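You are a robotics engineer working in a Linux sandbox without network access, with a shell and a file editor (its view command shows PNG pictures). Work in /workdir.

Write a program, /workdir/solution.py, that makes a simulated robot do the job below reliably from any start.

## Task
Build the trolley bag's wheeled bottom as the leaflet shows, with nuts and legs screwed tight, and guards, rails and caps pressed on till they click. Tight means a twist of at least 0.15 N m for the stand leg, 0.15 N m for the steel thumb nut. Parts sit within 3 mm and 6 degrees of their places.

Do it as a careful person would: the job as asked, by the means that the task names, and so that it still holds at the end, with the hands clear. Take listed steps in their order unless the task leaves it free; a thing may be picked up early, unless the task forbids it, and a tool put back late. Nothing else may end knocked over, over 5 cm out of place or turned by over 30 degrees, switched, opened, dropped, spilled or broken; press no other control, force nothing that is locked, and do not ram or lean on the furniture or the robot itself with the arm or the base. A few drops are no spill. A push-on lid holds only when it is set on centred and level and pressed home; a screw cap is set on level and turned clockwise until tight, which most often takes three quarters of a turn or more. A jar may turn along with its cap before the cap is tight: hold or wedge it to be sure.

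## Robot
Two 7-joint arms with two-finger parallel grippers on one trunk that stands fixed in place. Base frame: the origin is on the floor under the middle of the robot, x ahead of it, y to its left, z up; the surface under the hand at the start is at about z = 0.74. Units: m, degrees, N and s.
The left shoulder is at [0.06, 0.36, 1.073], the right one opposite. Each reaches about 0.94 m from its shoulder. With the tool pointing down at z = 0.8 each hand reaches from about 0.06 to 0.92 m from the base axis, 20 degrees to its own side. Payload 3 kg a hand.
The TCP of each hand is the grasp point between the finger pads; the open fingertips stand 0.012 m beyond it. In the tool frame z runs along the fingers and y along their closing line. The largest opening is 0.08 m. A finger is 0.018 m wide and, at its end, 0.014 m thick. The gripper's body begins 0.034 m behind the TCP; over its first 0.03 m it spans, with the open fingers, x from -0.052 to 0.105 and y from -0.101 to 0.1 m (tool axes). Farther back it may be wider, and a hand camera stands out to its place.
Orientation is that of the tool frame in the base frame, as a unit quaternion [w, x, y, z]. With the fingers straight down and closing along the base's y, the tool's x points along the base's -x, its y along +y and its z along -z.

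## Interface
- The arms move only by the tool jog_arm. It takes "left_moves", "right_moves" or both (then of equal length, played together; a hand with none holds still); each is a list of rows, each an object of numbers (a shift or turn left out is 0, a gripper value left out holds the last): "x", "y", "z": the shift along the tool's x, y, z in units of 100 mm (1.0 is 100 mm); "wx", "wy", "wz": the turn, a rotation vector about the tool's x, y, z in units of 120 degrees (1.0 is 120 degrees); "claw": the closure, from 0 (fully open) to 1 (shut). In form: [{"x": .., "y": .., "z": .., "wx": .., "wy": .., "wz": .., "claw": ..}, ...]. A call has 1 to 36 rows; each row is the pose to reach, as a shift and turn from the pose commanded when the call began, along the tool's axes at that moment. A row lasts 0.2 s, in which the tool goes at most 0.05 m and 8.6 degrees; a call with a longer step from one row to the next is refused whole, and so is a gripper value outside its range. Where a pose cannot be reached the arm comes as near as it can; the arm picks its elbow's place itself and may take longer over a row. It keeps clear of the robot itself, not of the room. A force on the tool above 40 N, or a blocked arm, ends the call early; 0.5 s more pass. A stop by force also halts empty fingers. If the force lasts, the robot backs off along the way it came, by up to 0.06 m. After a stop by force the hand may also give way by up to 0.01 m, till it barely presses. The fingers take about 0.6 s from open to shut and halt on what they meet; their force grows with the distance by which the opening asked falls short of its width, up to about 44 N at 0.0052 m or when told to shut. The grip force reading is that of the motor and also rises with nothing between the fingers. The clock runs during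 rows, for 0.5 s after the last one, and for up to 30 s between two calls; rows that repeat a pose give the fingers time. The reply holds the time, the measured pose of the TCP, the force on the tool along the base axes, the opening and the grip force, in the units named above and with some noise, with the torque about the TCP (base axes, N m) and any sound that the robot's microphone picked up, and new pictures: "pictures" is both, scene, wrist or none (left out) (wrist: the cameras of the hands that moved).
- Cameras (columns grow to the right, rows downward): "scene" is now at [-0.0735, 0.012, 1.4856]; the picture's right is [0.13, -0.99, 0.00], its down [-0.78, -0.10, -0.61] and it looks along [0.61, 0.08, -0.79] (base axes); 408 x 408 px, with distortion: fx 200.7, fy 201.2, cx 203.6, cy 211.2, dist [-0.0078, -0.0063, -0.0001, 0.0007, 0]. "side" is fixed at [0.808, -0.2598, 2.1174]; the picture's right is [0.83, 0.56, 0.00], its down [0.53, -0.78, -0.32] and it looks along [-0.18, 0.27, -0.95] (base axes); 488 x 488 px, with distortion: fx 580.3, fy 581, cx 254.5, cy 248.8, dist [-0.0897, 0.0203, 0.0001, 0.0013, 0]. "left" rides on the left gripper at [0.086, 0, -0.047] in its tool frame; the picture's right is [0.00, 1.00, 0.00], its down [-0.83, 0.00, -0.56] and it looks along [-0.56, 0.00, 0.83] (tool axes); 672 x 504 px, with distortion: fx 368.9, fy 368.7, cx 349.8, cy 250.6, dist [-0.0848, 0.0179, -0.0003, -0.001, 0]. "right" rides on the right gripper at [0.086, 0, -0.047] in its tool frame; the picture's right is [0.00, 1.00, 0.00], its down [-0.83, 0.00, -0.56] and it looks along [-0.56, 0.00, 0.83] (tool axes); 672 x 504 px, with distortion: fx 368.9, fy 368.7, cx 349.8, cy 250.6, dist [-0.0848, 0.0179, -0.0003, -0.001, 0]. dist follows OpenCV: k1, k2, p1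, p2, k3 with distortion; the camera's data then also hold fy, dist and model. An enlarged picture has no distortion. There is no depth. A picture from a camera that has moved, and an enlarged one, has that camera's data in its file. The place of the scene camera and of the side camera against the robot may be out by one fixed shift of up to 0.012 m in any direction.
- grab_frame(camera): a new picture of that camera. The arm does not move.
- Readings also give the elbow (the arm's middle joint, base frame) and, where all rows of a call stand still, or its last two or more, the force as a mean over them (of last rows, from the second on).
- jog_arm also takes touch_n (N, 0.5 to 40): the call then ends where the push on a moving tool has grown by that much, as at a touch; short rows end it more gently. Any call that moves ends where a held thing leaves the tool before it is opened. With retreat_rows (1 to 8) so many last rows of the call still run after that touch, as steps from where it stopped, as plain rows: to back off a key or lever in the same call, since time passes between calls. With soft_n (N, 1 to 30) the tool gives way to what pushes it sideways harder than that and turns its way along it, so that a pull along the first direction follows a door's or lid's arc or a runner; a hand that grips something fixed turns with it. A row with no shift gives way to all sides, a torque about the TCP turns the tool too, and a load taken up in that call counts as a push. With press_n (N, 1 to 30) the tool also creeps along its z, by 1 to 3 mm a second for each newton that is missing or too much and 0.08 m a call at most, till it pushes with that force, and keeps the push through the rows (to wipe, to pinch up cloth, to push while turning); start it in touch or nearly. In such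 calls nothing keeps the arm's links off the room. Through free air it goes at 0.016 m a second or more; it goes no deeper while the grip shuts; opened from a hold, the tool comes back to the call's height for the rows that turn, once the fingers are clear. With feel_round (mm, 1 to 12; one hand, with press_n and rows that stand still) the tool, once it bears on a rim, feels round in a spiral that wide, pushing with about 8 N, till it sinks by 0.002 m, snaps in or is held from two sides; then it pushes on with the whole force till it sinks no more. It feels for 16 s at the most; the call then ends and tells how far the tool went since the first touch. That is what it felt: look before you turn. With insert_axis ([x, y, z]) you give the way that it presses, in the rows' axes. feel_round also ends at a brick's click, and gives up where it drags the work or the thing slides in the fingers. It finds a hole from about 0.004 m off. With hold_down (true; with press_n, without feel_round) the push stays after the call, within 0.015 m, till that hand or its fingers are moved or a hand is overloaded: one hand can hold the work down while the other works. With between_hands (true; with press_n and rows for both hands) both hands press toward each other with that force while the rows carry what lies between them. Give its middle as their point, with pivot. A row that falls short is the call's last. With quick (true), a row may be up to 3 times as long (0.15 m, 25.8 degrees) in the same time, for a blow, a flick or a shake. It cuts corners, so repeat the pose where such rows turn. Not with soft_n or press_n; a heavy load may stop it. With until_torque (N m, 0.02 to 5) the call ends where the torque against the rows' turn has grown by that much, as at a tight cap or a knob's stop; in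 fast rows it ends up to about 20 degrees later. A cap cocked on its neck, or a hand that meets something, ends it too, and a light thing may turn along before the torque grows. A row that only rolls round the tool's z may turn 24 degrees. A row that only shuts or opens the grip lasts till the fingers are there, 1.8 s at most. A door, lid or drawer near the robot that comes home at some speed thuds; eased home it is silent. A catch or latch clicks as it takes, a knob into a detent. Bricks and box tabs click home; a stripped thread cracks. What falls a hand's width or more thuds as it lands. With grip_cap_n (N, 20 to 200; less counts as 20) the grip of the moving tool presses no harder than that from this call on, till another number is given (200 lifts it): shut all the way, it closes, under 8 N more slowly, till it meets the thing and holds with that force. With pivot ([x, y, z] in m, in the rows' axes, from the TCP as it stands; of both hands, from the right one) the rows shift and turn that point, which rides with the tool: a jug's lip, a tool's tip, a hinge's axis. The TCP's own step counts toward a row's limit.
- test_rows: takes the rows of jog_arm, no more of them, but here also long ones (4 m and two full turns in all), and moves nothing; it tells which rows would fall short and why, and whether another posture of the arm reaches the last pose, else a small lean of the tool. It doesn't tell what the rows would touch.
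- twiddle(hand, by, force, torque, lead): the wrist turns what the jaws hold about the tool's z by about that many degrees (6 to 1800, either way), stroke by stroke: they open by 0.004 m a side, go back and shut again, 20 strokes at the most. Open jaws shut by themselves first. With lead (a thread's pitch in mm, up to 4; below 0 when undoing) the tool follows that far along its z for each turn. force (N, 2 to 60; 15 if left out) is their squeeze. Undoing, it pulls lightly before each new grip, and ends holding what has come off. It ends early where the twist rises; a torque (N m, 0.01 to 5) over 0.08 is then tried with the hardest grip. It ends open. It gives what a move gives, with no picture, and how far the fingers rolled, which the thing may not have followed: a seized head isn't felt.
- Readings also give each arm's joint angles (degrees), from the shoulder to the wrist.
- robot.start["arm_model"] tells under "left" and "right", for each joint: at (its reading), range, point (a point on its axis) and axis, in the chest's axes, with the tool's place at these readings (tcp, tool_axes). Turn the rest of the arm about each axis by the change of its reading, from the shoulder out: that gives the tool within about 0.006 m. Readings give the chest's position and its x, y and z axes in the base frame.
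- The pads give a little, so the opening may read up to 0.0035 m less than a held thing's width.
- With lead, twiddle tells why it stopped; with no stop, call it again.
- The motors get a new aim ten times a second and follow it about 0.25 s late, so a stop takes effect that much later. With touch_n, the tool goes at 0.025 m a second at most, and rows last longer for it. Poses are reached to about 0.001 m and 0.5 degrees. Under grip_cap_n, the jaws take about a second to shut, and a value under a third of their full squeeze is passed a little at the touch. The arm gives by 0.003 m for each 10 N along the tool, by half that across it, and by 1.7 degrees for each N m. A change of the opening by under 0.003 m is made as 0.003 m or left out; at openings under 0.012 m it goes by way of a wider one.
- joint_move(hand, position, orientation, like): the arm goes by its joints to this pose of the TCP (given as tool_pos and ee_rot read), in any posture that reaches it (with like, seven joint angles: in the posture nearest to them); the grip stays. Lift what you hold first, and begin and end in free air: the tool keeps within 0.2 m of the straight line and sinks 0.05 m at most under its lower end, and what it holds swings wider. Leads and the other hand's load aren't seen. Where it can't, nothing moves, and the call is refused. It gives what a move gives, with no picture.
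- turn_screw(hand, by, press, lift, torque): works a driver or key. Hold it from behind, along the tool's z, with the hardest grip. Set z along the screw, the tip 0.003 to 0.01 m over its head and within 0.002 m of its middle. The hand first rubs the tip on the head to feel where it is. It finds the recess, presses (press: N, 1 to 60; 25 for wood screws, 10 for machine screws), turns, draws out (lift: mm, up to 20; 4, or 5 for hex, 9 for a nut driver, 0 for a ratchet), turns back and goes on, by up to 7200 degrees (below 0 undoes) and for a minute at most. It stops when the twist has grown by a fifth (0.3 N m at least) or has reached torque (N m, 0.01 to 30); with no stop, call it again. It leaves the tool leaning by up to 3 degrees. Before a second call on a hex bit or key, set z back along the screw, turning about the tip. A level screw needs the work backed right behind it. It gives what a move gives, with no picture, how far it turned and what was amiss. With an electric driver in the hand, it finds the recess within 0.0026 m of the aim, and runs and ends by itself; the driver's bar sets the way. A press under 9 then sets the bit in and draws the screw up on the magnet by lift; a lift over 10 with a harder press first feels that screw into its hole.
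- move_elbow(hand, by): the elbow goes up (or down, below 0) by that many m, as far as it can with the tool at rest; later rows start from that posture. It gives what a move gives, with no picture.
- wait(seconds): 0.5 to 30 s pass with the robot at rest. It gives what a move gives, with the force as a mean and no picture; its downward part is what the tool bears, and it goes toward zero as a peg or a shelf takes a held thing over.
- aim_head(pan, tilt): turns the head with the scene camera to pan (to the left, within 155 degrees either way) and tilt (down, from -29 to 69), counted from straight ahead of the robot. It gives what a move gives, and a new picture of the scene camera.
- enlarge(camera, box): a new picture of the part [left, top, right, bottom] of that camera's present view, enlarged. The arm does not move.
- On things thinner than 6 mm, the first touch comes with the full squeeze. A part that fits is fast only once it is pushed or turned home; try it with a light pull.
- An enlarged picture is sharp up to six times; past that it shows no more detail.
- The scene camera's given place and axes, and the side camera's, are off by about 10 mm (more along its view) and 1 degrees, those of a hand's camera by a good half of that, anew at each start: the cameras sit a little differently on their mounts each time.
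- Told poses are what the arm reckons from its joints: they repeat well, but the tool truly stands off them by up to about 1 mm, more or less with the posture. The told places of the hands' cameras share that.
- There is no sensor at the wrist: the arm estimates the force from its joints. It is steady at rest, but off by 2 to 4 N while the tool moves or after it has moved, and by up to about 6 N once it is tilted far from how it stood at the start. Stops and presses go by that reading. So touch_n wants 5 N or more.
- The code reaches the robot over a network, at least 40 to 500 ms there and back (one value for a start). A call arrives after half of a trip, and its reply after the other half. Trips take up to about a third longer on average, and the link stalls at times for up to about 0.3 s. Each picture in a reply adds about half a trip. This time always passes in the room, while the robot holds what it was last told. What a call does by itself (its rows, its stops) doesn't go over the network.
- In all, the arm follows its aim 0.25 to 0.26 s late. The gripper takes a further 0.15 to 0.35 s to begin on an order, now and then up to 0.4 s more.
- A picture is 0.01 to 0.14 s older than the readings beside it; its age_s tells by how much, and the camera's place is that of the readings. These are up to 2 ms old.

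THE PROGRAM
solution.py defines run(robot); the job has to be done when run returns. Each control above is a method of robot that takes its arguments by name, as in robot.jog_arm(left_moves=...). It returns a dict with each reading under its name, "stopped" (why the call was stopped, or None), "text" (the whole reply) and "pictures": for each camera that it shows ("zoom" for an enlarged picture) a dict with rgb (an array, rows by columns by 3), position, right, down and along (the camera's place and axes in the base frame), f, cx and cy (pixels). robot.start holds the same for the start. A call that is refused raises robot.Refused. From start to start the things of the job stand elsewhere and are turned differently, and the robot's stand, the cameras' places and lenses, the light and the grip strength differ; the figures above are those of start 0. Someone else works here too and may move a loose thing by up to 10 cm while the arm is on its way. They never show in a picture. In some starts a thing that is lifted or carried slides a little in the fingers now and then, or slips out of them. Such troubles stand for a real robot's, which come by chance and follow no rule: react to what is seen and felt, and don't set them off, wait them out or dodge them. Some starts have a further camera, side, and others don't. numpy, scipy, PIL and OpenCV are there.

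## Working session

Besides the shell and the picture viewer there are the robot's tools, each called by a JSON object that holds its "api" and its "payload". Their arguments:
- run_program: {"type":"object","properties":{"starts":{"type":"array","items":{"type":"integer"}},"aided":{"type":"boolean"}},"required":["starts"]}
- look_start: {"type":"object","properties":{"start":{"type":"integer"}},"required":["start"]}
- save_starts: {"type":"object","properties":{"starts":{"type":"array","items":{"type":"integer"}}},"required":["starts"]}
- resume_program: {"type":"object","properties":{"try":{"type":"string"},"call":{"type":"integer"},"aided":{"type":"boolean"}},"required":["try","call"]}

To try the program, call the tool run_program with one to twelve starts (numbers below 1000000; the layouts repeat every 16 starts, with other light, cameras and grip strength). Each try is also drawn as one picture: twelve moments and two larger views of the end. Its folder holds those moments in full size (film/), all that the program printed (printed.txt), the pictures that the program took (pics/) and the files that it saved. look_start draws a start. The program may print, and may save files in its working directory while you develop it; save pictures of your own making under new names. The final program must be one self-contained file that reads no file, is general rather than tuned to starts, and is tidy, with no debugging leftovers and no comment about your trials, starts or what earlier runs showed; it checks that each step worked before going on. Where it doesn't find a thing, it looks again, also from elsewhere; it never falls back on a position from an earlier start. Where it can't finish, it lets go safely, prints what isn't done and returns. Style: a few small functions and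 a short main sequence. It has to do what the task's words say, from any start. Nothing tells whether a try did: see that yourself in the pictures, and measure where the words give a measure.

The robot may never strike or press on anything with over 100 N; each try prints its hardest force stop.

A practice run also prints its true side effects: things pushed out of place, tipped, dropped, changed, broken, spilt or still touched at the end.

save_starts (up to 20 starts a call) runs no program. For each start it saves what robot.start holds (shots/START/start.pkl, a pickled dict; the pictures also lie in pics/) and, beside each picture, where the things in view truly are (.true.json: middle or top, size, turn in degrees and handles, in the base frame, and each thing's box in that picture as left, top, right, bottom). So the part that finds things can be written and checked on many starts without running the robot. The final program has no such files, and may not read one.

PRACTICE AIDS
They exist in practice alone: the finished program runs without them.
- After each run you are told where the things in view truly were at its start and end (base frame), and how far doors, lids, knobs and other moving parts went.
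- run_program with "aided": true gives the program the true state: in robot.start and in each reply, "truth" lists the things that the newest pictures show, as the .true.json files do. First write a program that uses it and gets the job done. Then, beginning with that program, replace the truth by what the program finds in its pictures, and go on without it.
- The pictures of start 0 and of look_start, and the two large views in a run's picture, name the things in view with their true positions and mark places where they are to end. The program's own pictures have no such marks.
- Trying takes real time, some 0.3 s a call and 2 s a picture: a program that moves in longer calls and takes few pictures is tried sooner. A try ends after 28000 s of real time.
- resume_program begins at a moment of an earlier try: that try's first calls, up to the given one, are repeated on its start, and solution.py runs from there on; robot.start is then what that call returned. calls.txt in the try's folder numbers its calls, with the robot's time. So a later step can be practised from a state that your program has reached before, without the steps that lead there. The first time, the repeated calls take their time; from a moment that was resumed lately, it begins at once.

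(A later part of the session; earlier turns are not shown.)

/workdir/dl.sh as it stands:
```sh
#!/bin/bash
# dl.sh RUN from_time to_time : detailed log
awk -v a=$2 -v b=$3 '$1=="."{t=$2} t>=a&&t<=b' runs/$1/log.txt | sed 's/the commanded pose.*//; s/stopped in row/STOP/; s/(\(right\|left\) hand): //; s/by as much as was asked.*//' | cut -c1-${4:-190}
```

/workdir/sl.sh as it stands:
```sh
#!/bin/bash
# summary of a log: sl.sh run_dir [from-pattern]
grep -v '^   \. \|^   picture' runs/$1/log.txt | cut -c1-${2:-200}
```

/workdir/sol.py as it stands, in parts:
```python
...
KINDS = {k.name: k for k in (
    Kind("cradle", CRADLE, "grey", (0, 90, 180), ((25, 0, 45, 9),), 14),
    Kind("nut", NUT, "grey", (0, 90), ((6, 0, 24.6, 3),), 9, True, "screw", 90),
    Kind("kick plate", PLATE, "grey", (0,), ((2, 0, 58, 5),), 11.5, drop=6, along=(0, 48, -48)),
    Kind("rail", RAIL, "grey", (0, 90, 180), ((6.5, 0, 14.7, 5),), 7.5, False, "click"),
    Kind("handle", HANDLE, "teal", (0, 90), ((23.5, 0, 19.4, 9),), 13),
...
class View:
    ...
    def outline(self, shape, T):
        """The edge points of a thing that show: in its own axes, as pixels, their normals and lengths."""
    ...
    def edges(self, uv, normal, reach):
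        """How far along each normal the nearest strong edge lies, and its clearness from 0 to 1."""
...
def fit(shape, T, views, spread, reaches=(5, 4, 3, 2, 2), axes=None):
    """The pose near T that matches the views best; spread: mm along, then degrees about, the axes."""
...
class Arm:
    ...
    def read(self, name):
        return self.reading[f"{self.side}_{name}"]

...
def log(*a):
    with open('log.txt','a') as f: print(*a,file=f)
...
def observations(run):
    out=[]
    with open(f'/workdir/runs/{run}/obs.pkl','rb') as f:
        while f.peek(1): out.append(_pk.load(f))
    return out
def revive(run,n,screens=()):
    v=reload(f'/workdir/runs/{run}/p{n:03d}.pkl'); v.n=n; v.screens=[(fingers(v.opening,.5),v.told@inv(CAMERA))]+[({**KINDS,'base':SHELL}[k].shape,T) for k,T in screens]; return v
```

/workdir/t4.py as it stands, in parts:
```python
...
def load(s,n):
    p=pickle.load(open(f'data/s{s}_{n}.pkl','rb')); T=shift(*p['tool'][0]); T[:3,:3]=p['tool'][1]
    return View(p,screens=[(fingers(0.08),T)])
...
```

```bash
cd /workdir && ./dl.sh 021_start6 1478 1515 230; echo ......; tail -22 runs/021_start6/log.txt | cut -c1-230; tail -5 runs/021_start6/calls.txt | cut -c1-400
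```

```text
   . 1479.3 r 16  [ 799.  -147.1  880.4] [ 16.  -18.2  -0.1] [1.3, 1.6, -0.6] 0.11 0.0322
   . 1481.6 r 1  [ 798.6 -146.   880.7] [ 16.  -18.2  -0.1] [1.2, 0.9, -0.9] 0.06 0.0794
   picture 151 inspect kick plate
   . 1484.7 r 4  [ 837.9 -135.1  860.8] [16.3 -7.9  0.4] [0.4, 0.0, -0.6] 0.11 0.0794
   picture 152 inspect kick plate
measure kick plate [ 845.1 -133.3  756.8] 0.0 0.7 [0.9, 0.91] [1310]
cost 27.1 direct 27.1 start 10.3 finish 0.6 2
plan right True [ 90. -20.   0.] [ 87. -20.   0.] [62.  0.  0.] 0 6.0 0
   . 1489.5 r 13  [ 845.5 -181.8  816.1] [ 90.4 -19.9  -0.1] [1.5, 1.3, 0.8] 0.16 0.0794
   picture 153 over kick plate
measure kick plate [ 844.5 -133.3  757.6] 0.0 0.1 [0.92, 0.93, 0.85] [1680]
   . 1491.5 r 1  [ 845.1 -182.   816.2] [ 90.3 -19.9  -0.1] [1.4, 1.2, 1.0] 0.16 0.0646
   . 1492.5 r 1  [ 844.6 -181.1  791.8] [ 90.3 -19.9  -0.1] [1.9, 0.6, -0.9] 0.16 0.0646
   . 1494.5 r 7 {'touch_n': 9} [ 844.2 -181.5  766.8] [ 90.3 -19.9  -0.1] [0.6, 0.7, 1.2] 0.12 0.0646
   . 1496.0 r 1  [ 844.3 -181.8  767.1] [ 89.9 -19.7   0.3] [1.0, 0.7, -0.8] 0.06 0.0576
taken -0.4 [-0.3 -0.3 -0.3 -0.1 -0.   0.2]
   . 1497.0 r 1  [ 844.1 -181.4  786.9] [ 90.  -19.7   0.3] [1.8, 0.7, -1.3] 0.1 0.0576
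   . 1499.1 r 10  [793.4 -68.4 851.2] [ 88.5 -20.    0.1] [1.2, 0.7, -0.5] 0.11 0.0 STOP 6 the held thing left the tool; 
   . 1500.3 r 1  [793.3 -68.7 850.9] [ 88.5 -19.9   0.1] [1.0, 0.8, -0.3] 0.09 0.065
   . 1501.1 r 1  [793.2 -68.8 885.3] [ 88.4 -19.9   0.2] [1.3, 1.6, -0.4] 0.15 0.065
TROUBLE the right arm was stopped on its way
   . 1506.6 r 18  [ 361.6 -560.5 1000.9] [-19.7  -0.2   0.2] [0.3, 0.4, -1.4] 0.09 0.065
   . 1510.0 l 14  [667.  124.8 990.9] [-21.3  13.2   0.3] [2.7, -1.1, 0.2] 0.09 0.0314
   . 1511.6 l 1  [666.9 125.5 991.5] [-21.3  13.1   0.2] [-0.4, 1.2, -0.6] 0.07 0.0799
   picture 154 base again
base [ 0.2  0.2 -0.1  0.1  0.  -0. ] [   0.92 1383.86]
   . 1514.2 l 6  [742.7 117.2 873.8] [-19.4   3.1  -0.1] [2.3, 0.9, 0.4] 0.17 0.0799
   picture 155 seat
base [-0.1 -0.3  0.   0.   0.  -0.1] [  0.87 537.2 ]
gap kick plate [ 0.2  0.1 17.8] [-0.2  0.  -0.1] [   0.24 1448.65]
stray kick plate [12.  12.4  1.5] 0.34
......
measure leg [664.6 124.1 782.1] 92.4 92.4 [0.85, 0.64, 0.6] [426, 226]
   . 2404.0 l 1  [651.7 128.4 836.4] [-19.1 -33.6   0. ] [0.7, 0.4, 0.4] -0.01 0.0338
   . 2404.8 l 1  [652.1 128.4 811.7] [-18.6 -32.6  -0.1] [-0.1, -1.0, -0.6] 0.0 0.0338
   . 2406.8 l 7 {'touch_n': 9} [652.2 128.7 787. ] [-19.  -32.5  -0.1] [2.6, 0.1, 2.1] -0.02 0.0338
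   . 2408.0 l 1  [652.3 128.8 786.8] [-19.  -32.5  -0.1] [2.4, 0.1, 2.0] -0.01 0.0254
taken -1.2 [ 0.1 -0.3 -0.3 -0.2  0.1 -0.1]
   . 2408.8 l 1  [651.7 129.3 806.6] [-19.  -32.5  -0.1] [1.0, 0.8, -0.6] -0.28 0.0254
   . 2414.0 l 21  [657.1  85.1 850.4] [-107.4   36.    -0.3] [0.7, 1.5, 0.3] 0.02 0.0254
   . 2416.3 l 8  [658.3  70.4 837.8] [-138.8   59.9   -0.1] [0.6, -0.2, -2.8] -0.1 0.0254
   picture 308 hover leg
held leg [ 0.4 -0.4 -0.1  0.  -0.1 -0.1] [  0.61 560.89]
base [ 0.1 -0.1  0.2  0.1  0.   0.2] [  0.88 990.28]
   . 2417.4 l 1  [660.1  70.7 819.2] [-138.4   60.2    0.3] [-0.2, 1.2, -2.4] -0.31 0.0254
   . 2418.2 l 1  [658.7  71.  817.9] [-138.4   60.2    0.3] [-0.3, -1.5, -1.8] -0.1 0.0254
   . 2419.0 l 1  [658.9  71.1 818.4] [-138.2   60.1    0.4] [0.0, -0.1, -0.6] -0.19 0.0254
   . 2419.8 l 1  [658.9  71.1 818.3] [-138.5   60.1    0.2] [-0.1, 0.0, -0.4] -0.2 0.0254
   . 2422.7 l 11 {'touch_n': 7} [658.6  70.4 808.2] [-138.5   60.1    0.2] [-0.7, -1.7, -0.6] -0.12 0.0254 stopped in row 11 (left hand): the force on the tool changed by as much as was asked; the commanded pose now lies on the ro
lowered [-0.6 -0.1  1.6]
   . 2423.9 l 1  [658.7  70.5 808.2] [-138.5   60.1    0.2] [-0.6, -1.4, -0.9] -0.13 0.0336
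   . 2424.7 l 1  [659.   70.7 842.8] [-138.5   60.     0.1] [-1.0, 0.2, -1.3] -0.21 0.0336
   . 2429.2 l 21  [681.8  75.6 888.2] [-64.9  40.7   0.2] [2.0, 2.5, 1.0] 0.34 0.0336 left hand out of reach, approached as far as the arm can: row 14 (row 14: the arm is stretched; short by 0.005 m and 8.0 degrees)
   . 2433.9 l 17  [357.3 558.  997.4] [20.2  0.1 -0.3] [3.3, -1.8, 1.0] 0.01 0.0336
1292 2422.7 s jog_arm
1293 2423.9 s jog_arm
1294 2424.7 s jog_arm
1295 2429.2 s jog_arm
1296 2433.9 s jog_arm
```

```bash
cd /workdir && ./sl.sh 021_start8 170 | grep -v '^base\|^host\|^taken\|^gap nut\|^not tight' | awk '/^STATE 7/,/^STATE 9/'; echo; ./sl.sh 021_start13 170 | grep -v '^taken\|^gap nut\|^not tight' | awk '/^STATE 16/,/^STATE 19/'
```

```text
STATE 7 1350.3
measure rail [ 674.1 -185.4  754.2] 0.0 0.3 [0.82, 0.95] [789, 508, 325, 342]
cost 2.6 direct 2.6 start 0.6 finish 0.6 0
plan right True [90. -0.  0.] [89. -0.  0.] [80.  0.  4.] 0 0.0 0
measure rail [ 674.  -185.3  754.4] 0.0 0.5 [0.79, 0.94, 0.87] [1171, 725, 277, 281]
held rail [ 0.2  0.   0.7 -0.   1.4 -0.3] [  0.84 661.25]
lowered [0.1 0.1 1.9]
pressed 15 False [711.3  73.8 786.5]
pressed 22 True [711.3  74.1 785.3]
gap rail [-0.1 -0.1  1.9] [-0.  -0.1 -0. ] [  0.88 786.03]
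STATE 8 1388.7
measure rail [ 626.2 -185.3  754.7] 0.0 0.5 [0.87, 0.96] [987, 624, 203, 218]
cost 2.7 direct 2.7 start 0.6 finish 2.0 0
plan right True [90. -0.  0.] [89. -0.  0.] [44.  0.  4.] 0 0.0 0
measure rail [ 626.3 -185.3  754.6] 0.0 1.0 [0.88, 0.95, 0.47] [1122, 687, 142, 49]
held rail [ 2.8  0.1 -1.   0.1  5.   0.5] [  0.41 722.61]
lowered [-0.   0.2  3.4]
felt [ 3.8 -1.   3.2]
held rail [-0.3  0.1  1.5  0.2 -0.8 -0.3] [  0.21 703.25]
lowered [0.3 0.1 2.4]
TROUBLE the rail has slipped in the fingers
gap rail [ 0.   0.1 -0.7] [-0.  -0.1  0.1] [  0.07 562.54]
stray rail [28.2 -5.  23.3] 0.7
[('rail', 0.94, 2), ('rail', 0.7, 23), ('handle', 0.83, 0), ('cap', 0.89, 169), ('cap', 0.85, 0), ('collar', 0.69, 5), ('collar', 0.68, 1), ('leg', 0.78, 94), ('leg', 0.7
measure rail [ 626.8 -247.7  755.1] 0.0 0.7 [0.67, 0.94] [830, 531, 261, 247]
cost inf direct inf start 0.7 finish inf 0
TROUBLE there is no way to bring the rail to its place
gap rail [-0.  -0.   2.8] [-0.  0. -0.] [  0.07 810.15]
stray rail [29.6  7.4 21.9] 0.7
[('rail', 0.84, 2), ('rail', 0.7, 21), ('rail', 0.7, 23), ('handle', 0.86, 1), ('cap', 0.89, 178), ('cap', 0.83, 1), ('collar', 0.83, 1), ('collar', 0.66, 5), ('leg', 0.8
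measure rail [706.   70.7 799.1] 56.8 56.8 [0.58, 0.4] [4, -47, 75, 12]
TROUBLE the rail is not where it was seen
gap rail [ 0.1  0.2 -2.6] [ 0.  -0.1  0.2] [  0.07 549.63]
stray rail [34.9 -7.6  2.2] 0.79
[('rail', 0.88, 2), ('rail', 0.79, 2), ('rail', 0.7, 21), ('handle', 0.84, 3), ('cap', 0.88, 0), ('cap', 0.85, 178), ('collar', 0.76, 2), ('collar', 0.7, 16), ('leg', 0.8
measure rail [706.8  80.2 796.4] 26.1 26.1 [0.58, 0.65] [416, 225, 24, 20]
cost 11.7 direct 11.7 start 3.6 finish 6.8 0
plan left True [-91.  -0.  26.] [-91.  -0.   0.] [44. -0.  4.] 0 0.0 0
measure rail [706.2  79.9 795.8] 28.0 28.0 [0.37, 0.48, 0.38] [98, -64, 48, 67]
TROUBLE the rail is not where it was seen
GIVING UP
STATE 9 1666.4

STATE 16 2393.6
base [ 0.7 -0.   0.1 -0.  -0.  -0. ] [  0.93 321.84]
base [-0.2  0.7 -0.2  0.   0.   0. ] [  0.91 900.77]
measure wheel [649.2 183.3 775.2] 0.0 0.8 [0.72, 0.67] [298]
cost 0.3 direct 0.3 start 0.1 finish 0.2 0
plan left True [-0. -0.  0.] [-0. -0.  0.] [ 37. 108.  35.] 0 0.0 0
measure wheel [648.9 183.5 776. ] 0.0 0.0 [0.74, 0.68, 0.75] [477]
held wheel [ 0.4 -0.3 -0.2 -0.8 -0.5 -0.3] [  0.83 471.  ]
base [-0.1 -0.1 -0.   0.1 -0.   0.3] [  0.78 488.99]
host [-0.2 -0.9  0.8  0.   0.   0.1] [   0.7 1331.6]
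lowered [ 0.2 -0.5 -0.1]
base [ 0.5 -0.1 -0.   0.1 -0.   0. ] [  0.84 612.29]
gap wheel [-0.5 -1.2  1.1] [ 0.5  0.5 -0.1] [  0.82 449.49]
STATE 17 2451.1
measure wheel [738.8 182.9 776.2] 0.0 0.4 [0.72, 0.72] [432]
cost 1.9 direct 1.9 start 0.1 finish 0.2 0
plan left True [-0. -0.  0.] [ 0. -0.  0.] [  37. -108.   35.] 0 0.0 0
measure wheel [738.8 183.  776.6] 0.0 0.3 [0.73, 0.72, 0.79] [638]
held wheel [ 0.6 -0.3 -0.1 -1.  -0.9 -0. ] [  0.81 474.03]
base [ 0.   0.2 -0.7  0.   0.  -0.2] [  0.83 406.67]
host [-1.2  0.3 -0.2 -0.   0.  -0.1] [   0.38 1265.1 ]
lowered [ 33.7 142.4  12. ]
felt [ 33.4 143.2   9.8]
held wheel [ 0.6 -0.1 -0.  -0.2 -0.3 -0. ] [  0.8  489.28]
base [ 0.  -2.5  0.9 -0.  -0.1 -1.1] [  0.52 450.9 ]
host [-0.1 -0.6  0.1 -0.  -0.  -0.1] [   0.2  1269.31]
lowered [ 32.2 143.   10.2]
felt [ 31.8 144.6   9.2]
held wheel [ 0.4  0.   0.   0.1 -0.  -0.1] [  0.82 491.62]
base [-1.7  7.2 -0.   0.  -0.   1.3] [  0.66 431.18]
host [-0.1  0.5  0.1 -0.   0.   0. ] [   0.3  1462.74]
lowered [ 29.7 132.8   9.9]
felt [ 29.3 134.9   8.9]
lowered [ 0.3 -0.2 -0.4]
TROUBLE the wheel does not go down to its place
base [ 5.4 -0.4 -0.2  0.   0.1  1.2] [  0.89 937.48]
base [-0.1 -0.2  0.  -0.  -0.  -0. ] [  0.91 564.97]
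gap wheel [-0.  -0.2 -1.5] [-0.1 -0.1  0. ] [  0.2  673.39]
stray wheel [-30.7 -23.5  -2.2] 0.35
[('wheel', 0.67, 3), ('guard', 0.89, 0), ('guard', 0.86, 1)]
measure wheel [738.8 183.2 775.6] 0.0 0.2 [0.69, 0.7] [467]
cost 3.0 direct 3.0 start 0.5 finish 0.2 0
plan left True [-0. -0.  0.] [ 1. -0.  0.] [  37. -108.   35.] 0 0.0 0
measure wheel [738.6 183.3 776.1] 0.0 0.1 [0.69, 0.7, 0.81] [667]
held wheel [ 0.6 -0.2  0.1  0.  -0.6 -0.1] [  0.82 465.99]
base [-0.2  0.2 -0.  -0.   0.   0.2] [  0.81 460.23]
host [-1.  -0.9 -0.1 -0.  -0.  -1.4] [   0.36 1274.35]
lowered [ 32.1 143.4  11.8]
felt [ 32.6 144.1   9.4]
held wheel [ 0.6 -0.1 -0.  -0.1 -0.2 -0.1] [  0.82 464.1 ]
base [ 2.   3.5  0.2  0.  -0.  -0.7] [  0.59 460.87]
host [-0.6  0.8 -0.   0.  -0.   0.1] [   0.31 1302.94]
lowered [ 31.1 138.8   9.4]
felt [ 33.5 140.3   9.3]
held wheel [ 0.2 -0.  -0.  -0.1  0.2 -0.1] [  0.82 466.33]
base [ 1.9  1.4  0.1  0.  -0.  -0.1] [  0.61 444.07]
host [ 0.9 -1.5  0.   0.   0.   0.3] [   0.43 1294.28]
lowered [ 30.8 141.9   9.3]
felt [ 32.3 142.9   9. ]
lowered [ 0.1 -1.2 -0. ]
TROUBLE the wheel does not go down to its place
base [ 9.3  0.6 -0.3  0.   0.1 -0.3] [  0.83 974.28]
base [ 0.  -0.1 -0.  -0.  -0.  -0. ] [  0.92 574.98]
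gap wheel [-0.4 -0.9  1.7] [ 0.   0.3 -0. ] [  0.38 422.14]
stray wheel [-2.5 -2.8 12.1] 0.39
[('wheel', 0.8, 1), ('guard', 0.89, 1), ('guard', 0.8, 5)]
measure wheel [739.5 182.6 775.5] 0.0 1.1 [0.72, 0.66] [333]
cost 3.2 direct 3.2 start 0.3 finish 0.6 0
plan left True [ 1. -0.  0.] [ 0. -0.  0.] [  37. -108.   35.] 0 0.0 0
measure wheel [739.4 182.7 775.6] 0.0 0.8 [0.72, 0.69, 0.79] [581]
held wheel [ 1.  -0.1  0.1  0.2 -1.1 -0.3] [  0.79 466.45]
base [ 0.  -0.4  0.   0.   0.   0.4] [  0.91 523.25]
host [-1.1  0.1  0.2  0.   0.  -0. ] [   0.73 1323.17]
lowered [ 0.2 -0.  -0.6]
base [-0.3 -0.2  0.   0.   0.  -0. ] [  0.92 385.48]
gap wheel [-0.8  0.2  0. ] [ 0.1 -0.1 -0. ] [  0.83 439.19]
STATE 18 2870.5
measure guard [581.3 272.1 752.2] 0.0 0.3 [0.79, 0.89] [860, 466]
cost 0.3 direct 0.3 start 0.1 finish 0.2 0
plan left True [ 0. -0.  0.] [ 0. -0.  0.] [ 37. 108.  42.] 0 0.0 0
measure guard [581.2 272.2 752.7] 0.0 0.1 [0.79, 0.9, 0.79] [1564, 877]
held guard [-0.1 -0.1 -0.9 -0.1 -0.1 -0.1] [   0.88 1808.65]
base [ 1.2  0.8  0.1  0.  -0.   0.1] [  0.91 486.33]
host [-0.3 -0.7  0.1  0.   0.   0.1] [  0.79 971.95]
lowered [0.3 0.4 1.1]
pressed 15 False [682.3  90.2 822.3]
pressed 22 True [682.4  90.4 821.4]
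base [ 1.2  0.1  0.1  0.  -0.  -0.2] [  0.88 221.51]
gap guard [-1.2 -0.7  0.1] [-0.1  0.   0.2] [   0.85 1367.62]
STATE 19 2909.6
```

```bash
cd /workdir && ./dl.sh 021_start13 2451 2500 330; grep -h "out of reach\|blocked" runs/021_start*/log.txt | cut -c1-260 | awk '{k=$3 $NF; c[k]++; if (c[k]<4) print}' | head -30
```

```text
   . 2451.1 l 1  [666.1  80.1 864.3] [-0.3  0.1 -0.9] [0.6, -1.0, -1.3] 0.1 0.0284
   picture 256 check wheel
base [ 0.5 -0.1 -0.   0.1 -0.   0. ] [  0.84 612.29]
gap wheel [-0.5 -1.2  1.1] [ 0.5  0.5 -0.1] [  0.82 449.49]
STATE 17 2451.1
   . 2454.2 l 6  [755.2 179.1 906.4] [-14.8  10.   -0.3] [0.0, -0.6, -1.3] 0.16 0.0284
   . 2455.8 l 1  [755.  179.  906.7] [-14.8  10.   -0.1] [0.0, -1.1, -1.6] 0.16 0.0799
   picture 257 inspect wheel
   . 2459.3 l 5  [731.7 184.5 879.9] [-14.8  -8.    0.1] [0.4, 0.5, -0.9] 0.19 0.0799
   picture 258 inspect wheel
measure wheel [738.8 182.9 776.2] 0.0 0.4 [0.72, 0.72] [432]
cost 1.9 direct 1.9 start 0.1 finish 0.2 0
plan left True [-0. -0.  0.] [ 0. -0.  0.] [  37. -108.   35.] 0 0.0 0
   . 2462.1 l 5  [738.4 182.  853.4] [-0.6  0.1  0.1] [-0.4, 0.0, -2.2] 0.11 0.0799
   picture 259 over wheel
measure wheel [738.8 183.  776.6] 0.0 0.3 [0.73, 0.72, 0.79] [638]
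   . 2464.3 l 1  [738.2 182.9 853.2] [-0.2  0.   0.1] [-0.7, 0.9, -1.9] 0.06 0.0284
   . 2465.4 l 1  [738.9 183.5 827.6] [-0.1  0.   0.1] [-0.9, 0.9, -1.6] 0.26 0.0284
   . 2467.5 l 7 {'touch_n': 9} [738.9 183.5 803.8] [-0.2  0.   0.1] [-0.8, -1.0, -0.4] 0.16 0.0284
   . 2468.9 l 1  [739.1 183.1 803.8] [ 0.2 -0.1 -0.3] [0.1, 0.2, 0.8] 0.11 0.0205
taken -0.3 [ 0.  -0.5  0.2  0.1  0.  -0.3]
   . 2469.8 l 1  [738.4 183.2 823.2] [ 0.2  0.  -0.2] [0.5, 0.0, -2.5] 0.06 0.0205
   . 2472.4 l 11  [698.9   8.3 890.5] [-0.   0.2 -0.2] [0.6, 1.0, -1.6] 0.1 0.0205 left hand out of reach, approached as far as the arm can: row 7 (row 7: joint 1 at its end (1 is at the shoulder); short by 0.026 m and 0.0 degrees)
   picture 260 hover wheel
held wheel [ 0.6 -0.3 -0.1 -1.  -0.9 -0. ] [  0.81 474.03]
base [ 0.   0.2 -0.7  0.   0.  -0.2] [  0.83 406.67]
host [-1.2  0.3 -0.2 -0.   0.  -0.1] [   0.38 1265.1 ]
   . 2474.3 l 4  [699.1   8.5 890.8] [-0.   0.2 -0.3] [0.6, 1.0, -1.4] 0.11 0.0205 left hand out of reach, approached as far as the arm can: row 1 (row 1: joint 1 at its end (1 is at the shoulder); short by 0.037 m and 0.0 degrees)
   . 2475.2 l 4  [698.9   8.1 890.3] [-0.   0.2 -0.3] [1.4, -0.1, -2.0] 0.06 0.0205 left hand out of reach, approached as far as the arm can: row 1 (row 1: joint 1 at its end (1 is at the shoulder); short by 0.038 m and 0.0 degrees)
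   . 2476.2 l 4  [698.6   6.9 890.1] [-0.   0.2 -0.2] [0.7, 0.0, -1.5] 0.12 0.0205 left hand out of reach, approached as far as the arm can: row 1 (row 1: joint 1 at its end (1 is at the shoulder); short by 0.038 m and 0.0 degrees)
   . 2477.2 l 4  [697.7   6.9 889.6] [ 0.5 -0.1 -0.2] [0.0, 1.1, -1.0] 0.05 0.0205 left hand out of reach, approached as far as the arm can: row 1 (row 1: joint 1 at its end (1 is at the shoulder); short by 0.038 m and 0.0 degrees)
   . 2482.2 l 21 {'touch_n': 7} [697.7   7.  858. ] [ 0.5 -0.1 -0.2] [0.7, -0.5, -1.7] 0.32 0.0205
   . 2485.9 l 21 {'touch_n': 7} [697.8   7.1 841.2] [ 0.5 -0.1 -0.2] [0.7, 1.3, -0.2] 0.24 0.0205 STOP 14 the force on the tool changed 
lowered [ 33.7 142.4  12. ]
   . 2472.4 l 11  [698.9   8.3 890.5] [-0.   0.2 -0.2] [0.6, 1.0, -1.6] 0.1 0.0205 left hand out of reach, approached as far as the arm can: row 7 (row 7: joint 1 at its end (1 is at the shoulder); short by 0.026 m and 0.0 degrees)
   . 2474.3 l 4  [699.1   8.5 890.8] [-0.   0.2 -0.3] [0.6, 1.0, -1.4] 0.11 0.0205 left hand out of reach, approached as far as the arm can: row 1 (row 1: joint 1 at its end (1 is at the shoulder); short by 0.037 m and 0.0 degrees)
   . 2475.2 l 4  [698.9   8.1 890.3] [-0.   0.2 -0.3] [1.4, -0.1, -2.0] 0.06 0.0205 left hand out of reach, approached as far as the arm can: row 1 (row 1: joint 1 at its end (1 is at the shoulder); short by 0.038 m and 0.0 degrees)
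   . 2503.2 l 6 {'press_n': 12, 'insert_axis': [0.0019839583368749256, 0.004007915833767491, 0.9999900002099955], 'feel_round': 3} [697.5   7.9 839. ] [ 1.1 -0.5 -0.5] [4.3, 0.6, 3.3] 0.14 0.0205 left hand out of reach, approached as far as the arm can: row 6 
   . 2538.4 l 6 {'press_n': 12, 'insert_axis': [0.0039638057735171, 0.0060237048384629175, 0.999974001273938], 'feel_round': 3} [695.1   5.2 838.7] [ 2.6 -0.4 -0.8] [2.0, -4.1, 7.7] 0.16 0.0205 left hand out of reach, approached as far as the arm can: row 6 (r
   . 2573.5 l 6 {'press_n': 12, 'insert_axis': [0.0058305948266467785, 0.012081088457681698, 0.9999100216847738], 'feel_round': 3} [693.6   4.7 838.5] [ 1.  -0.1 -1.1] [-3.1, -3.0, 6.2] 0.1 0.0205 left hand out of reach, approached as far as the arm can: row 6
   . 2688.8 l 6 {'press_n': 12, 'insert_axis': [-0.008027446106218672, 0.0039437278827760885, 0.9999600027598096], 'feel_round': 3} [703.1  13.  839. ] [ 0.8  0.2 -0.3] [-3.3, 1.6, 6.9] 0.19 0.0205 left hand out of reach, approached as far as the arm can: row 
   . 2724.1 l 6 {'press_n': 12, 'insert_axis': [-0.004041749411536487, 0.0059716297589549475, 0.9999740016119005], 'feel_round': 3} [705.2  13.9 838.9] [-0.3  0.3 -0.5] [-5.3, -1.4, 6.2] 0.08 0.0205 left hand out of reach, approached as far as the arm can: row
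   . 2759.3 l 6 {'press_n': 12, 'insert_axis': [-0.006059285004369485, 0.005939299162698803, 0.9999640042474988], 'feel_round': 3} [707.3  15.6 838.7] [ 0.3  0.3 -0.5] [-5.5, -1.9, 7.0] 0.08 0.0205 left hand out of reach, approached as far as the arm can: row 
```

```bash
cd /workdir && ./dl.sh 021_start8 1388 1445 200
```

```text
   . 1388.7 r 1  [710.7  74.3 820.3] [89.2 -1.1 -0.3] [0.6, -0.7, 1.1] -0.02 0.0214
   picture 145 check rail
base [ 1.3  0.8  0.7 -0.1 -0.2 -0.1] [  0.89 709.38]
gap rail [-0.1 -0.1  1.9] [-0.  -0.1 -0. ] [  0.88 786.03]
STATE 8 1388.7
   . 1392.9 r 14  [ 666.8 -173.6  875.7] [17.2 22.2  0.5] [-0.8, -0.4, 2.4] -0.14 0.0214
   . 1394.3 r 1  [ 667.  -172.6  875.8] [17.2 22.2  0.5] [-0.6, -0.8, 2.5] -0.17 0.0798
   picture 146 inspect rail
   . 1398.1 r 6  [ 618.3 -187.6  857.2] [17.1 -8.2 -0.3] [-0.6, 0.0, 0.7] -0.12 0.0798
   picture 147 inspect rail
measure rail [ 626.2 -185.3  754.7] 0.0 0.5 [0.87, 0.96] [987, 624, 203, 218]
cost 2.7 direct 2.7 start 0.6 finish 2.0 0
plan right True [90. -0.  0.] [89. -0.  0.] [44.  0.  4.] 0 0.0 0
   . 1402.2 r 13  [ 626.7 -185.3  812.5] [90.1 -0.2 -0. ] [-0.2, -0.7, 1.3] -0.31 0.0798
   picture 148 over rail
measure rail [ 626.3 -185.3  754.6] 0.0 1.0 [0.88, 0.95, 0.47] [1122, 687, 142, 49]
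   . 1404.2 r 1  [ 626.3 -185.4  812.9] [90.  -0.3  0. ] [-0.2, -0.6, 1.4] -0.31 0.0216
   . 1405.0 r 1  [ 625.7 -185.1  785.7] [90.   0.2 -0.1] [-0.7, -1.0, 0.3] 0.09 0.0216
   . 1406.8 r 6 {'touch_n': 9} [ 625.9 -185.   761.9] [90.6  0.2  0. ] [0.4, -0.3, 0.8] -0.08 0.0216
   . 1408.0 r 1  [ 626.2 -185.9  761.8] [90.5 -0.3 -0. ] [-0.4, -0.2, 1.4] 0.05 0.0143
taken -0.4 [ 0.3 -0.4  0.   0.  -0.2  0.4]
   . 1408.8 r 1  [ 626.  -185.2  781.9] [90.6 -0.2 -0. ] [-1.3, 0.2, 1.6] 0.02 0.0143
   . 1411.4 r 9  [677.7  76.2 814.9] [89.   0.2  0.4] [-1.0, 0.0, 2.3] 0.17 0.0145
   picture 149 hover rail
held rail [ 2.8  0.1 -1.   0.1  5.   0.5] [  0.41 722.61]
base [-0.  -0.9  0.2 -0.   0.  -0. ] [  0.95 800.58]
   . 1412.6 r 1  [676.3  74.8 794.9] [89.8 -4.7 -0.2] [-0.5, 1.5, 1.7] -0.01 0.0145
   . 1413.4 r 1  [676.5  75.2 794.4] [89.8 -4.5  0. ] [-0.3, 0.5, 2.1] -0.08 0.0143
   . 1414.2 r 1  [676.1  76.1 794.3] [89.8 -4.7  0. ] [-0.3, 0.5, 0.9] 0.0 0.0143
   . 1415.0 r 1  [676.5  76.4 795.4] [89.8 -4.9  0. ] [-0.3, 0.9, 0.4] -0.03 0.0143
   . 1417.2 r 10 {'touch_n': 7} [676.2  76.3 787.8] [89.8 -4.5 -0.1] [1.0, 0.3, 2.5] 0.19 0.0143 STOP 8 the force on the tool changed 
lowered [-0.   0.2  3.4]
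   . 1434.4 r 6 {'press_n': 12, 'insert_axis': [0.07773339121145986, 0.0012482471529362896, 0.9969734007333453], 'feel_round': 3} [680.   75.1 787.6] [88.8 -4.9 -0.1] [0.0, 1.3, 8.5] -0.16 0.0143 the 
felt [ 3.8 -1.   3.2]
   . 1435.2 r 1  [679.3  74.  802.2] [89.8 -4.9  0. ] [-1.3, 0.4, 1.3] 0.0 0.0143
   . 1436.7 r 3  [676.   76.6 815. ] [89.8 -4.9 -0.1] [-0.7, 0.5, 1.6] 0.02 0.0143
   picture 150 hover rail
held rail [-0.3  0.1  1.5  0.2 -0.8 -0.3] [  0.21 703.25]
   . 1437.8 r 1  [675.7  77.6 833.9] [89.8 -4.9  0. ] [-0.3, -1.0, 0.8] -0.06 0.0143
   . 1440.5 r 9  [ 627.  -186.3  792.8] [90.6 -0.2 -0. ] [-1.3, 0.0, 0.4] -0.02 0.0143
   . 1441.3 r 1  [ 625.9 -185.   785.6] [90.5 -0.3 -0. ] [-0.8, -0.6, 1.6] -0.06 0.0143
   . 1442.1 r 1  [ 626.2 -186.5  784.1] [90.5 -0.3 -0. ] [-0.7, -0.3, 1.6] 0.04 0.0143
   . 1442.9 r 1  [ 625.9 -185.6  784.9] [90.5 -0.3 -0. ] [-0.7, -0.5, 1.3] -0.02 0.0143
```

```bash
cd /workdir && cat > tw.py <<'EOF'
import sys,re,glob,numpy as np
for f in sorted(glob.glob(f'runs/{sys.argv[1]}_start*/log.txt')):
    L=open(f).read().split('\n'); gap=None
    for i,l in enumerate(L):
        if l.startswith('gap'): gap=l.split()[1],float(re.findall(r'-?\d+\.\d*',l)[2])
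        if l.startswith(('not tight','tight by')):
            n=l.count('/'); rows=[x for x in L[i-60:i] if x.startswith('   . ')][-n-5:]
            t=[float(re.search(r'\] (-?[\d.]+) 0\.\d+',x).group(1)) for x in rows]
            print(f[9:16],gap,l[:16].split('/')[0][:13].ljust(13),'pre %.2f |'%np.mean(t[:5]),' '.join('%d'%round(100*x) for x in t[5:]),'| best4 %.2f'%max([np.mean(t[k:k+4]) for k in range(5,max(6,len(t)-3))]))
EOF
python3 tw.py 021; python3 - <<'EOF'
import pickle
d=pickle.load(open('/workdir/shots/3/start.pkl','rb')); m=d['arm_model']
for s in ('left','right'): print(s,m[s]['range'],m[s]['at'],m[s]['axis'][:2],m[s]['point'][:2])
EOF
```

```text
start0/ ('nut', 1.0) not tight 0.2 pre -0.03 | 4 4 -2 5 -3 -13 4 -3 -1 10 5 -3 -6 -3 -5 4 6 6 5 -9 | best4 0.05
start0/ ('nut', 0.5) not tight 0.3 pre -0.05 | 6 -3 -6 -1 -13 -12 -9 1 4 1 -3 -1 -3 -7 -7 -1 -4 -1 -5 -2 | best4 0.01
start0/ ('nut', 0.2) tight by open pre 0.04 | 15 16 11 -16 -4 11 28 39 22 28 29 50 | best4 0.32
start0/ ('nut', 0.9) not tight -0. pre 0.04 | 14 5 8 16 12 12 20 16 3 16 5 17 -4 4 -7 -1 6 17 19 7 | best4 0.15
start0/ ('nut', 0.1) tight by open pre 0.10 | 44 45 39 | best4 0.43
start0/ ('nut', 1.1) not tight 0.0 pre -0.13 | -9 -10 -6 -15 -7 -10 -7 -5 -13 -10 -7 -1 -9 -4 -5 -9 1 -12 -4 -1 | best4 -0.04
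start0/ ('nut', 0.4) not tight 0.0 pre -0.14 | -14 -12 -14 -10 -4 -6 -15 2 -11 -11 -6 -9 -17 -15 -5 -19 0 -2 -12 -1 | best4 -0.04
start0/ ('nut', 0.4) tight by open pre -0.13 | 29 | best4 0.29
start0/ ('nut', 0.9) not tight -0. pre 0.03 | 6 6 8 9 5 13 13 17 4 18 14 14 14 6 -6 | best4 0.15
start0/ ('nut', 0.1) not tight 0.3 pre 0.02 | 2 -2 34 24 27 20 24 31 17 6 5 4 35 45 50 | best4 0.33
start0/ ('nut', -0.1) tight by open pre -0.02 | -6 31 30 44 59 40 | best4 0.43
start0/ ('leg', 0.8) not tight 0.6 pre 0.36 | 48 36 20 30 27 32 36 48 40 39 25 22 24 29 46 | best4 0.41
start0/ ('leg', 1.1) not tight 0.2 pre 0.32 | 47 32 35 33 22 32 33 49 46 30 29 22 29 36 48 | best4 0.40
start0/ ('leg', 1.3) not tight 0.5 pre 0.30 | 39 35 22 21 4 21 35 53 38 28 19 24 18 10 20 | best4 0.39
start0/ ('leg', 0.7) not tight 0.2 pre 0.21 | 40 54 32 25 21 17 21 44 51 49 24 26 12 3 28 | best4 0.42
start0/ ('leg', 0.8) tight by open pre -0.15 | 35 30 29 9 25 31 35 45 33 22 28 15 26 36 58 39 | best4 0.40
start0/ ('leg', 1.2) not tight -0. pre -0.12 | -20 -20 -22 -24 -6 -26 -15 -27 -28 -16 -12 -18 -22 -15 -22 -29 -22 -23 -11 -26 | best4 -0.17
start0/ ('leg', 0.4) tight by open pre -0.16 | -3 25 8 17 31 32 36 | best4 0.29
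start13 ('nut', 1.0) not tight 0.4 pre 0.06 | 3 -5 5 10 8 2 -2 -7 2 -2 0 2 -9 -7 0 -2 -14 0 -4 -8 | best4 0.06
start13 ('nut', 0.4) not tight 0.4 pre 0.03 | 5 -3 -2 -7 -5 10 4 0 16 -1 3 -2 0 4 4 3 2 11 0 15 | best4 0.08
start13 ('nut', 0.1) tight by open pre 0.05 | 16 11 12 0 5 1 0 25 35 34 | best4 0.23
start13 ('nut', 1.0) not tight -0. pre 0.03 | 4 -1 -4 -2 -2 6 6 1 6 11 5 5 -2 2 1 | best4 0.07
start13 ('nut', 0.4) not tight -0. pre -0.02 | 1 1 12 -2 1 -4 -4 0 3 -6 -4 3 2 4 10 | best4 0.05
start13 ('nut', 0.0) tight by open pre 0.05 | 24 41 31 18 | best4 0.28
start13 ('nut', 1.0) not tight 0.0 pre 0.04 | 0 4 7 9 2 3 9 -4 6 1 1 11 3 1 10 6 -2 3 3 9 | best4 0.06
start13 ('nut', 0.5) not tight 0.0 pre 0.01 | 0 2 3 3 1 9 -6 -2 1 6 1 3 7 4 9 -5 -3 2 2 22 | best4 0.06
start13 ('nut', 0.4) tight by open pre -0.08 | 12 -1 11 -6 -8 27 46 34 | best4 0.25
start13 ('nut', 0.6) not tight -0. pre 0.01 | 2 18 3 7 -2 3 3 11 15 5 -3 -8 -10 5 -2 | best4 0.09
start13 ('nut', 0.1) tight by open pre 0.16 | 31 | best4 0.31
start13 ('leg', 1.2) not tight -0. pre -0.06 | -6 -2 9 -4 -4 3 -11 -8 -6 -6 -12 -5 -5 -10 -10 -4 -12 -12 -9 -12 | best4 0.01
start13 ('leg', 0.8) tight by open pre -0.07 | 12 19 21 | best4 0.17
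start13 ('leg', 1.2) not tight -0. pre -0.10 | -13 -11 -5 -8 -14 -14 -5 -12 -13 1 -7 -8 -6 -7 -2 -7 1 -2 -7 -18 | best4 -0.03
start13 ('leg', 1.1) tight by open pre -0.12 | 14 28 36 42 54 50 38 | best4 0.46
start6/ ('nut', 1.0) not tight -0. pre 0.08 | 11 4 13 15 16 14 2 3 10 6 4 -4 -1 -1 0 3 -4 -3 1 8 | best4 0.15
start6/ ('nut', 0.6) not tight -0. pre 0.07 | 7 2 4 11 7 8 1 6 2 1 -6 5 14 4 7 3 3 4 -3 4 | best4 0.08
start6/ ('nut', 0.3) not tight -0. pre 0.01 | 2 3 7 3 5 3 4 1 6 6 9 -1 3 6 -2 7 13 10 6 14 | best4 0.11
start6/ ('nut', 0.0) tight by open pre -0.03 | 12 34 49 41 35 | best4 0.40
start6/ ('nut', 0.8) not tight 0.1 pre 0.02 | 0 1 -3 -1 2 3 6 7 10 9 13 12 5 7 9 | best4 0.11
start6/ ('nut', 0.2) tight by open pre 0.03 | 5 0 29 48 28 | best4 0.26
start6/ ('nut', 0.5) not tight -0. pre 0.12 | -4 7 3 18 9 10 17 16 10 12 5 8 25 11 -9 -3 3 13 25 24 | best4 0.16
start6/ ('nut', 0.6) tight by open pre 0.13 | 23 35 51 | best4 0.36
start6/ ('nut', 0.9) not tight -0. pre 0.06 | 7 10 9 10 15 4 -3 5 5 11 16 4 2 -1 -4 3 9 16 8 9 | best4 0.11
start6/ ('nut', 0.3) tight by open pre 0.14 | 35 29 | best4 0.32
start8/ ('nut', 0.9) not tight 0.2 pre 0.04 | 7 -6 3 -12 3 15 -5 -6 -13 11 13 -10 -3 1 4 -10 -1 4 -18 -1 | best4 0.03
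start8/ ('nut', 0.6) not tight 0.2 pre 0.04 | 9 21 6 5 20 1 10 -15 -21 5 -5 8 3 -6 -8 0 -2 5 -5 12 | best4 0.13
start8/ ('nut', 0.1) tight by open pre -0.05 | 2 2 0 20 37 | best4 0.15
start8/ ('nut', 0.9) not tight 0.0 pre -0.06 | -1 -14 -38 -23 -22 -5 1 -11 3 2 -5 1 -16 -17 9 | best4 0.00
start8/ ('nut', 0.8) not tight 0.0 pre 0.08 | -9 -2 -11 -6 15 9 -11 -2 -15 -19 -10 -16 -10 3 -16 | best4 0.03
start8/ ('nut', -0.1) tight by open pre 0.11 | 16 17 -1 -16 -11 23 15 30 | best4 0.14
start8/ ('nut', 1.6) not tight 0.1 pre 0.02 | -20 6 0 -15 -7 10 10 20 10 -3 9 -5 3 11 1 -8 -12 -16 -14 -15 | best4 0.12
start8/ ('nut', 1.0) not tight 0.1 pre 0.08 | 3 7 -3 -10 -18 -21 6 6 -1 -5 -11 -5 -2 -4 -2 -10 -10 -3 6 -8 | best4 0.01
start8/ ('nut', -0.1) tight by open pre 0.05 | 6 22 20 -1 -7 0 16 43 36 | best4 0.24
start8/ ('nut', 1.0) not tight -0. pre 0.12 | 0 2 4 15 7 -18 -2 -18 -13 -17 1 2 -6 0 -8 | best4 0.07
start8/ ('nut', -0.1) tight by open pre -0.06 | 9 22 21 | best4 0.17
start8/ ('leg', 1.1) not tight 0.1 pre 0.03 | -8 -3 -11 3 -19 -8 -4 -3 -8 -2 5 2 4 -6 6 0 -9 -2 -3 -2 | best4 0.02
start8/ ('leg', 0.6) tight by open pre -0.06 | 39 32 48 40 | best4 0.40
start8/ ('leg', 0.9) not tight 0.0 pre 0.04 | 3 -4 -3 10 0 -2 1 -1 -4 0 -2 2 -9 -16 -8 -7 4 11 -5 -1 | best4 0.02
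start8/ ('leg', 0.9) tight by open pre -0.01 | -24 6 -7 0 -5 -4 6 14 -3 -2 -4 15 24 20 | best4 0.14
left [[-164.0, 164.0], [-99.0, 99.0], [-164.0, 164.0], [6.0, 174.0], [-164.0, 164.0], [-33.0, 179.0], [-209.0, 119.0]] [3.28, -24.97, 3.2, 146.7, 1.51, 58.22, 5.45] [[0.0, 0.0, -1.0], [0.0572, 0.9984, 0.0]] [[0.06, 0.36, 0.0], [0.06, 0.36, 0.0]]
right [[-164.0, 164.0], [-99.0, 99.0], [-164.0, 164.0], [6.0, 174.0], [-164.0, 164.0], [-33.0, 179.0], [-209.0, 119.0]] [19.92, 8.71, 5.51, 107.74, -0.94, 63.61, 25.74] [[0.0, 0.0, 1.0], [-0.3406, 0.9402, 0.0]] [[0.06, -0.36, 0.0], [0.06, -0.36, 0.0]]
```

```bash
cd /workdir && cat > t31.py <<'EOF'
from sol import *
import sys,collections
def both(view,shape,T):
    T=fit(shape,T,[view],(1,1,1,0,0,0),(3,2))
    _, uv, normal, length = view.outline(shape, T)
    offset, clear = view.edges(uv, normal, 2); hit=clear*np.exp(-offset**2/1.5)
    rare=np.linalg.eigh(normal.T*length@normal)[1][:,0]; w=length*(normal@rare)**4
    return length@hit/(length.sum()+10), w@hit/(w.sum()+1e-6), w.sum()
out=collections.defaultdict(list)
for run in sys.argv[1:]:
    for what,nm,pose,vs in observations(run):
        if what in('measure','hover'):
            n,s=vs[-1]; v=revive(run,n,s); out[nm,what].append((*both(v,KINDS[nm].shape,pose),run[9:],n))
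for k in sorted(out):
    r=sorted(out[k],key=lambda t:t[1]); print(k,len(r),'median %.2f %.2f'%tuple(np.median([t[:2] for t in r],0)),'|',' '.join('%.2f/%.2f/%d(%s:%d)'%t for t in r[:5]))
EOF
time python3 t31.py 021_start0 021_start6 021_start8 021_start13
```

```text
('cap', 'hover') 14 median 0.74 0.76 | 0.65/0.44/43(13:168) 0.73/0.53/17(8:206) 0.66/0.54/17(13:163) 0.73/0.60/18(6:259) 0.65/0.72/41(8:211)
('cap', 'measure') 28 median 0.79 0.80 | 0.65/0.65/82(13:175) 0.75/0.71/126(6:258) 0.77/0.71/134(13:157) 0.74/0.73/94(8:219) 0.72/0.74/104(13:176)
('collar', 'hover') 8 median 0.83 0.80 | 0.85/0.76/45(13:182) 0.78/0.76/48(0:177) 0.79/0.79/82(0:182) 0.82/0.80/44(6:264) 0.83/0.80/58(6:269)
('collar', 'measure') 16 median 0.77 0.69 | 0.69/0.59/207(0:175) 0.59/0.61/194(13:185) 0.65/0.62/246(0:181) 0.72/0.65/247(0:176) 0.77/0.67/204(8:224)
('cradle', 'hover') 8 median 0.57 0.66 | 0.55/0.61/878(8:19) 0.57/0.62/1020(6:19) 0.52/0.63/951(0:19) 0.57/0.65/874(8:24) 0.55/0.66/936(0:24)
('cradle', 'measure') 16 median 0.63 0.66 | 0.54/0.52/600(0:17) 0.53/0.52/798(0:18) 0.57/0.56/801(0:23) 0.56/0.58/613(0:22) 0.60/0.59/766(6:23)
('guard', 'hover') 6 median 0.83 0.81 | 0.77/0.71/792(0:352) 0.79/0.75/795(0:347) 0.82/0.79/660(8:317) 0.86/0.82/656(8:312) 0.84/0.84/728(13:304)
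('guard', 'measure') 12 median 0.81 0.93 | 0.78/0.84/684(0:346) 0.76/0.84/691(0:351) 0.82/0.84/519(0:345) 0.83/0.85/479(0:350) 0.80/0.91/476(8:310)
('handle', 'hover') 4 median 0.72 0.71 | 0.68/0.64/520(6:248) 0.69/0.64/579(13:153) 0.77/0.77/456(8:196) 0.76/0.79/469(0:162)
('handle', 'measure') 8 median 0.81 0.79 | 0.74/0.68/314(0:160) 0.73/0.70/334(6:246) 0.75/0.70/353(13:151) 0.80/0.79/402(6:247) 0.81/0.80/338(8:193)
('kick plate', 'hover') 3 median 0.79 0.86 | 0.72/0.79/588(13:138) 0.80/0.86/462(8:139) 0.79/0.87/515(0:146)
('kick plate', 'measure') 11 median 0.87 0.92 | 0.80/0.66/557(0:145) 0.81/0.69/665(13:137) 0.85/0.81/313(6:153) 0.90/0.90/430(8:138) 0.86/0.91/255(6:179)
('leg', 'hover') 17 median 0.60 0.65 | 0.52/0.49/176(0:191) 0.50/0.50/257(0:187) 0.62/0.55/223(8:235) 0.59/0.57/166(13:193) 0.55/0.57/225(8:267)
('leg', 'measure') 37 median 0.64 0.65 | 0.20/0.29/157(6:285) 0.54/0.40/259(13:192) 0.56/0.44/207(0:190) 0.58/0.49/166(0:194) 0.54/0.51/181(8:276)
('nut', 'hover') 18 median 0.78 0.83 | 0.52/0.43/71(6:130) 0.69/0.72/31(6:106) 0.70/0.77/25(0:30) 0.76/0.77/31(6:81) 0.78/0.78/28(13:118)
('nut', 'measure') 36 median 0.64 0.67 | 0.55/0.47/125(6:84) 0.48/0.50/182(13:87) 0.51/0.56/179(13:117) 0.57/0.56/127(6:133) 0.53/0.57/170(6:105)
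('rail', 'hover') 9 median 0.77 0.57 | 0.42/0.06/162(8:149) 0.63/0.22/129(6:201) 0.21/0.35/153(8:150) 0.79/0.51/172(13:143) 0.77/0.57/147(0:152)
('rail', 'measure') 24 median 0.86 0.79 | 0.75/0.06/12(6:244) 0.47/0.07/103(8:148) 0.65/0.28/43(8:190) 0.38/0.28/91(8:191) 0.40/0.36/49(8:176)
('wheel', 'hover') 12 median 0.80 0.71 | 0.72/0.64/212(8:307) 0.76/0.66/179(0:337) 0.78/0.67/154(8:302) 0.79/0.69/191(13:261) 0.81/0.71/166(13:277)
('wheel', 'measure') 16 median 0.72 0.67 | 0.69/0.54/163(0:335) 0.69/0.57/188(0:336) 0.72/0.58/164(0:340) 0.73/0.60/164(8:301) 0.75/0.62/173(13:254)
real	0m10.903s
user	0m10.458s
sys	0m0.372s
```

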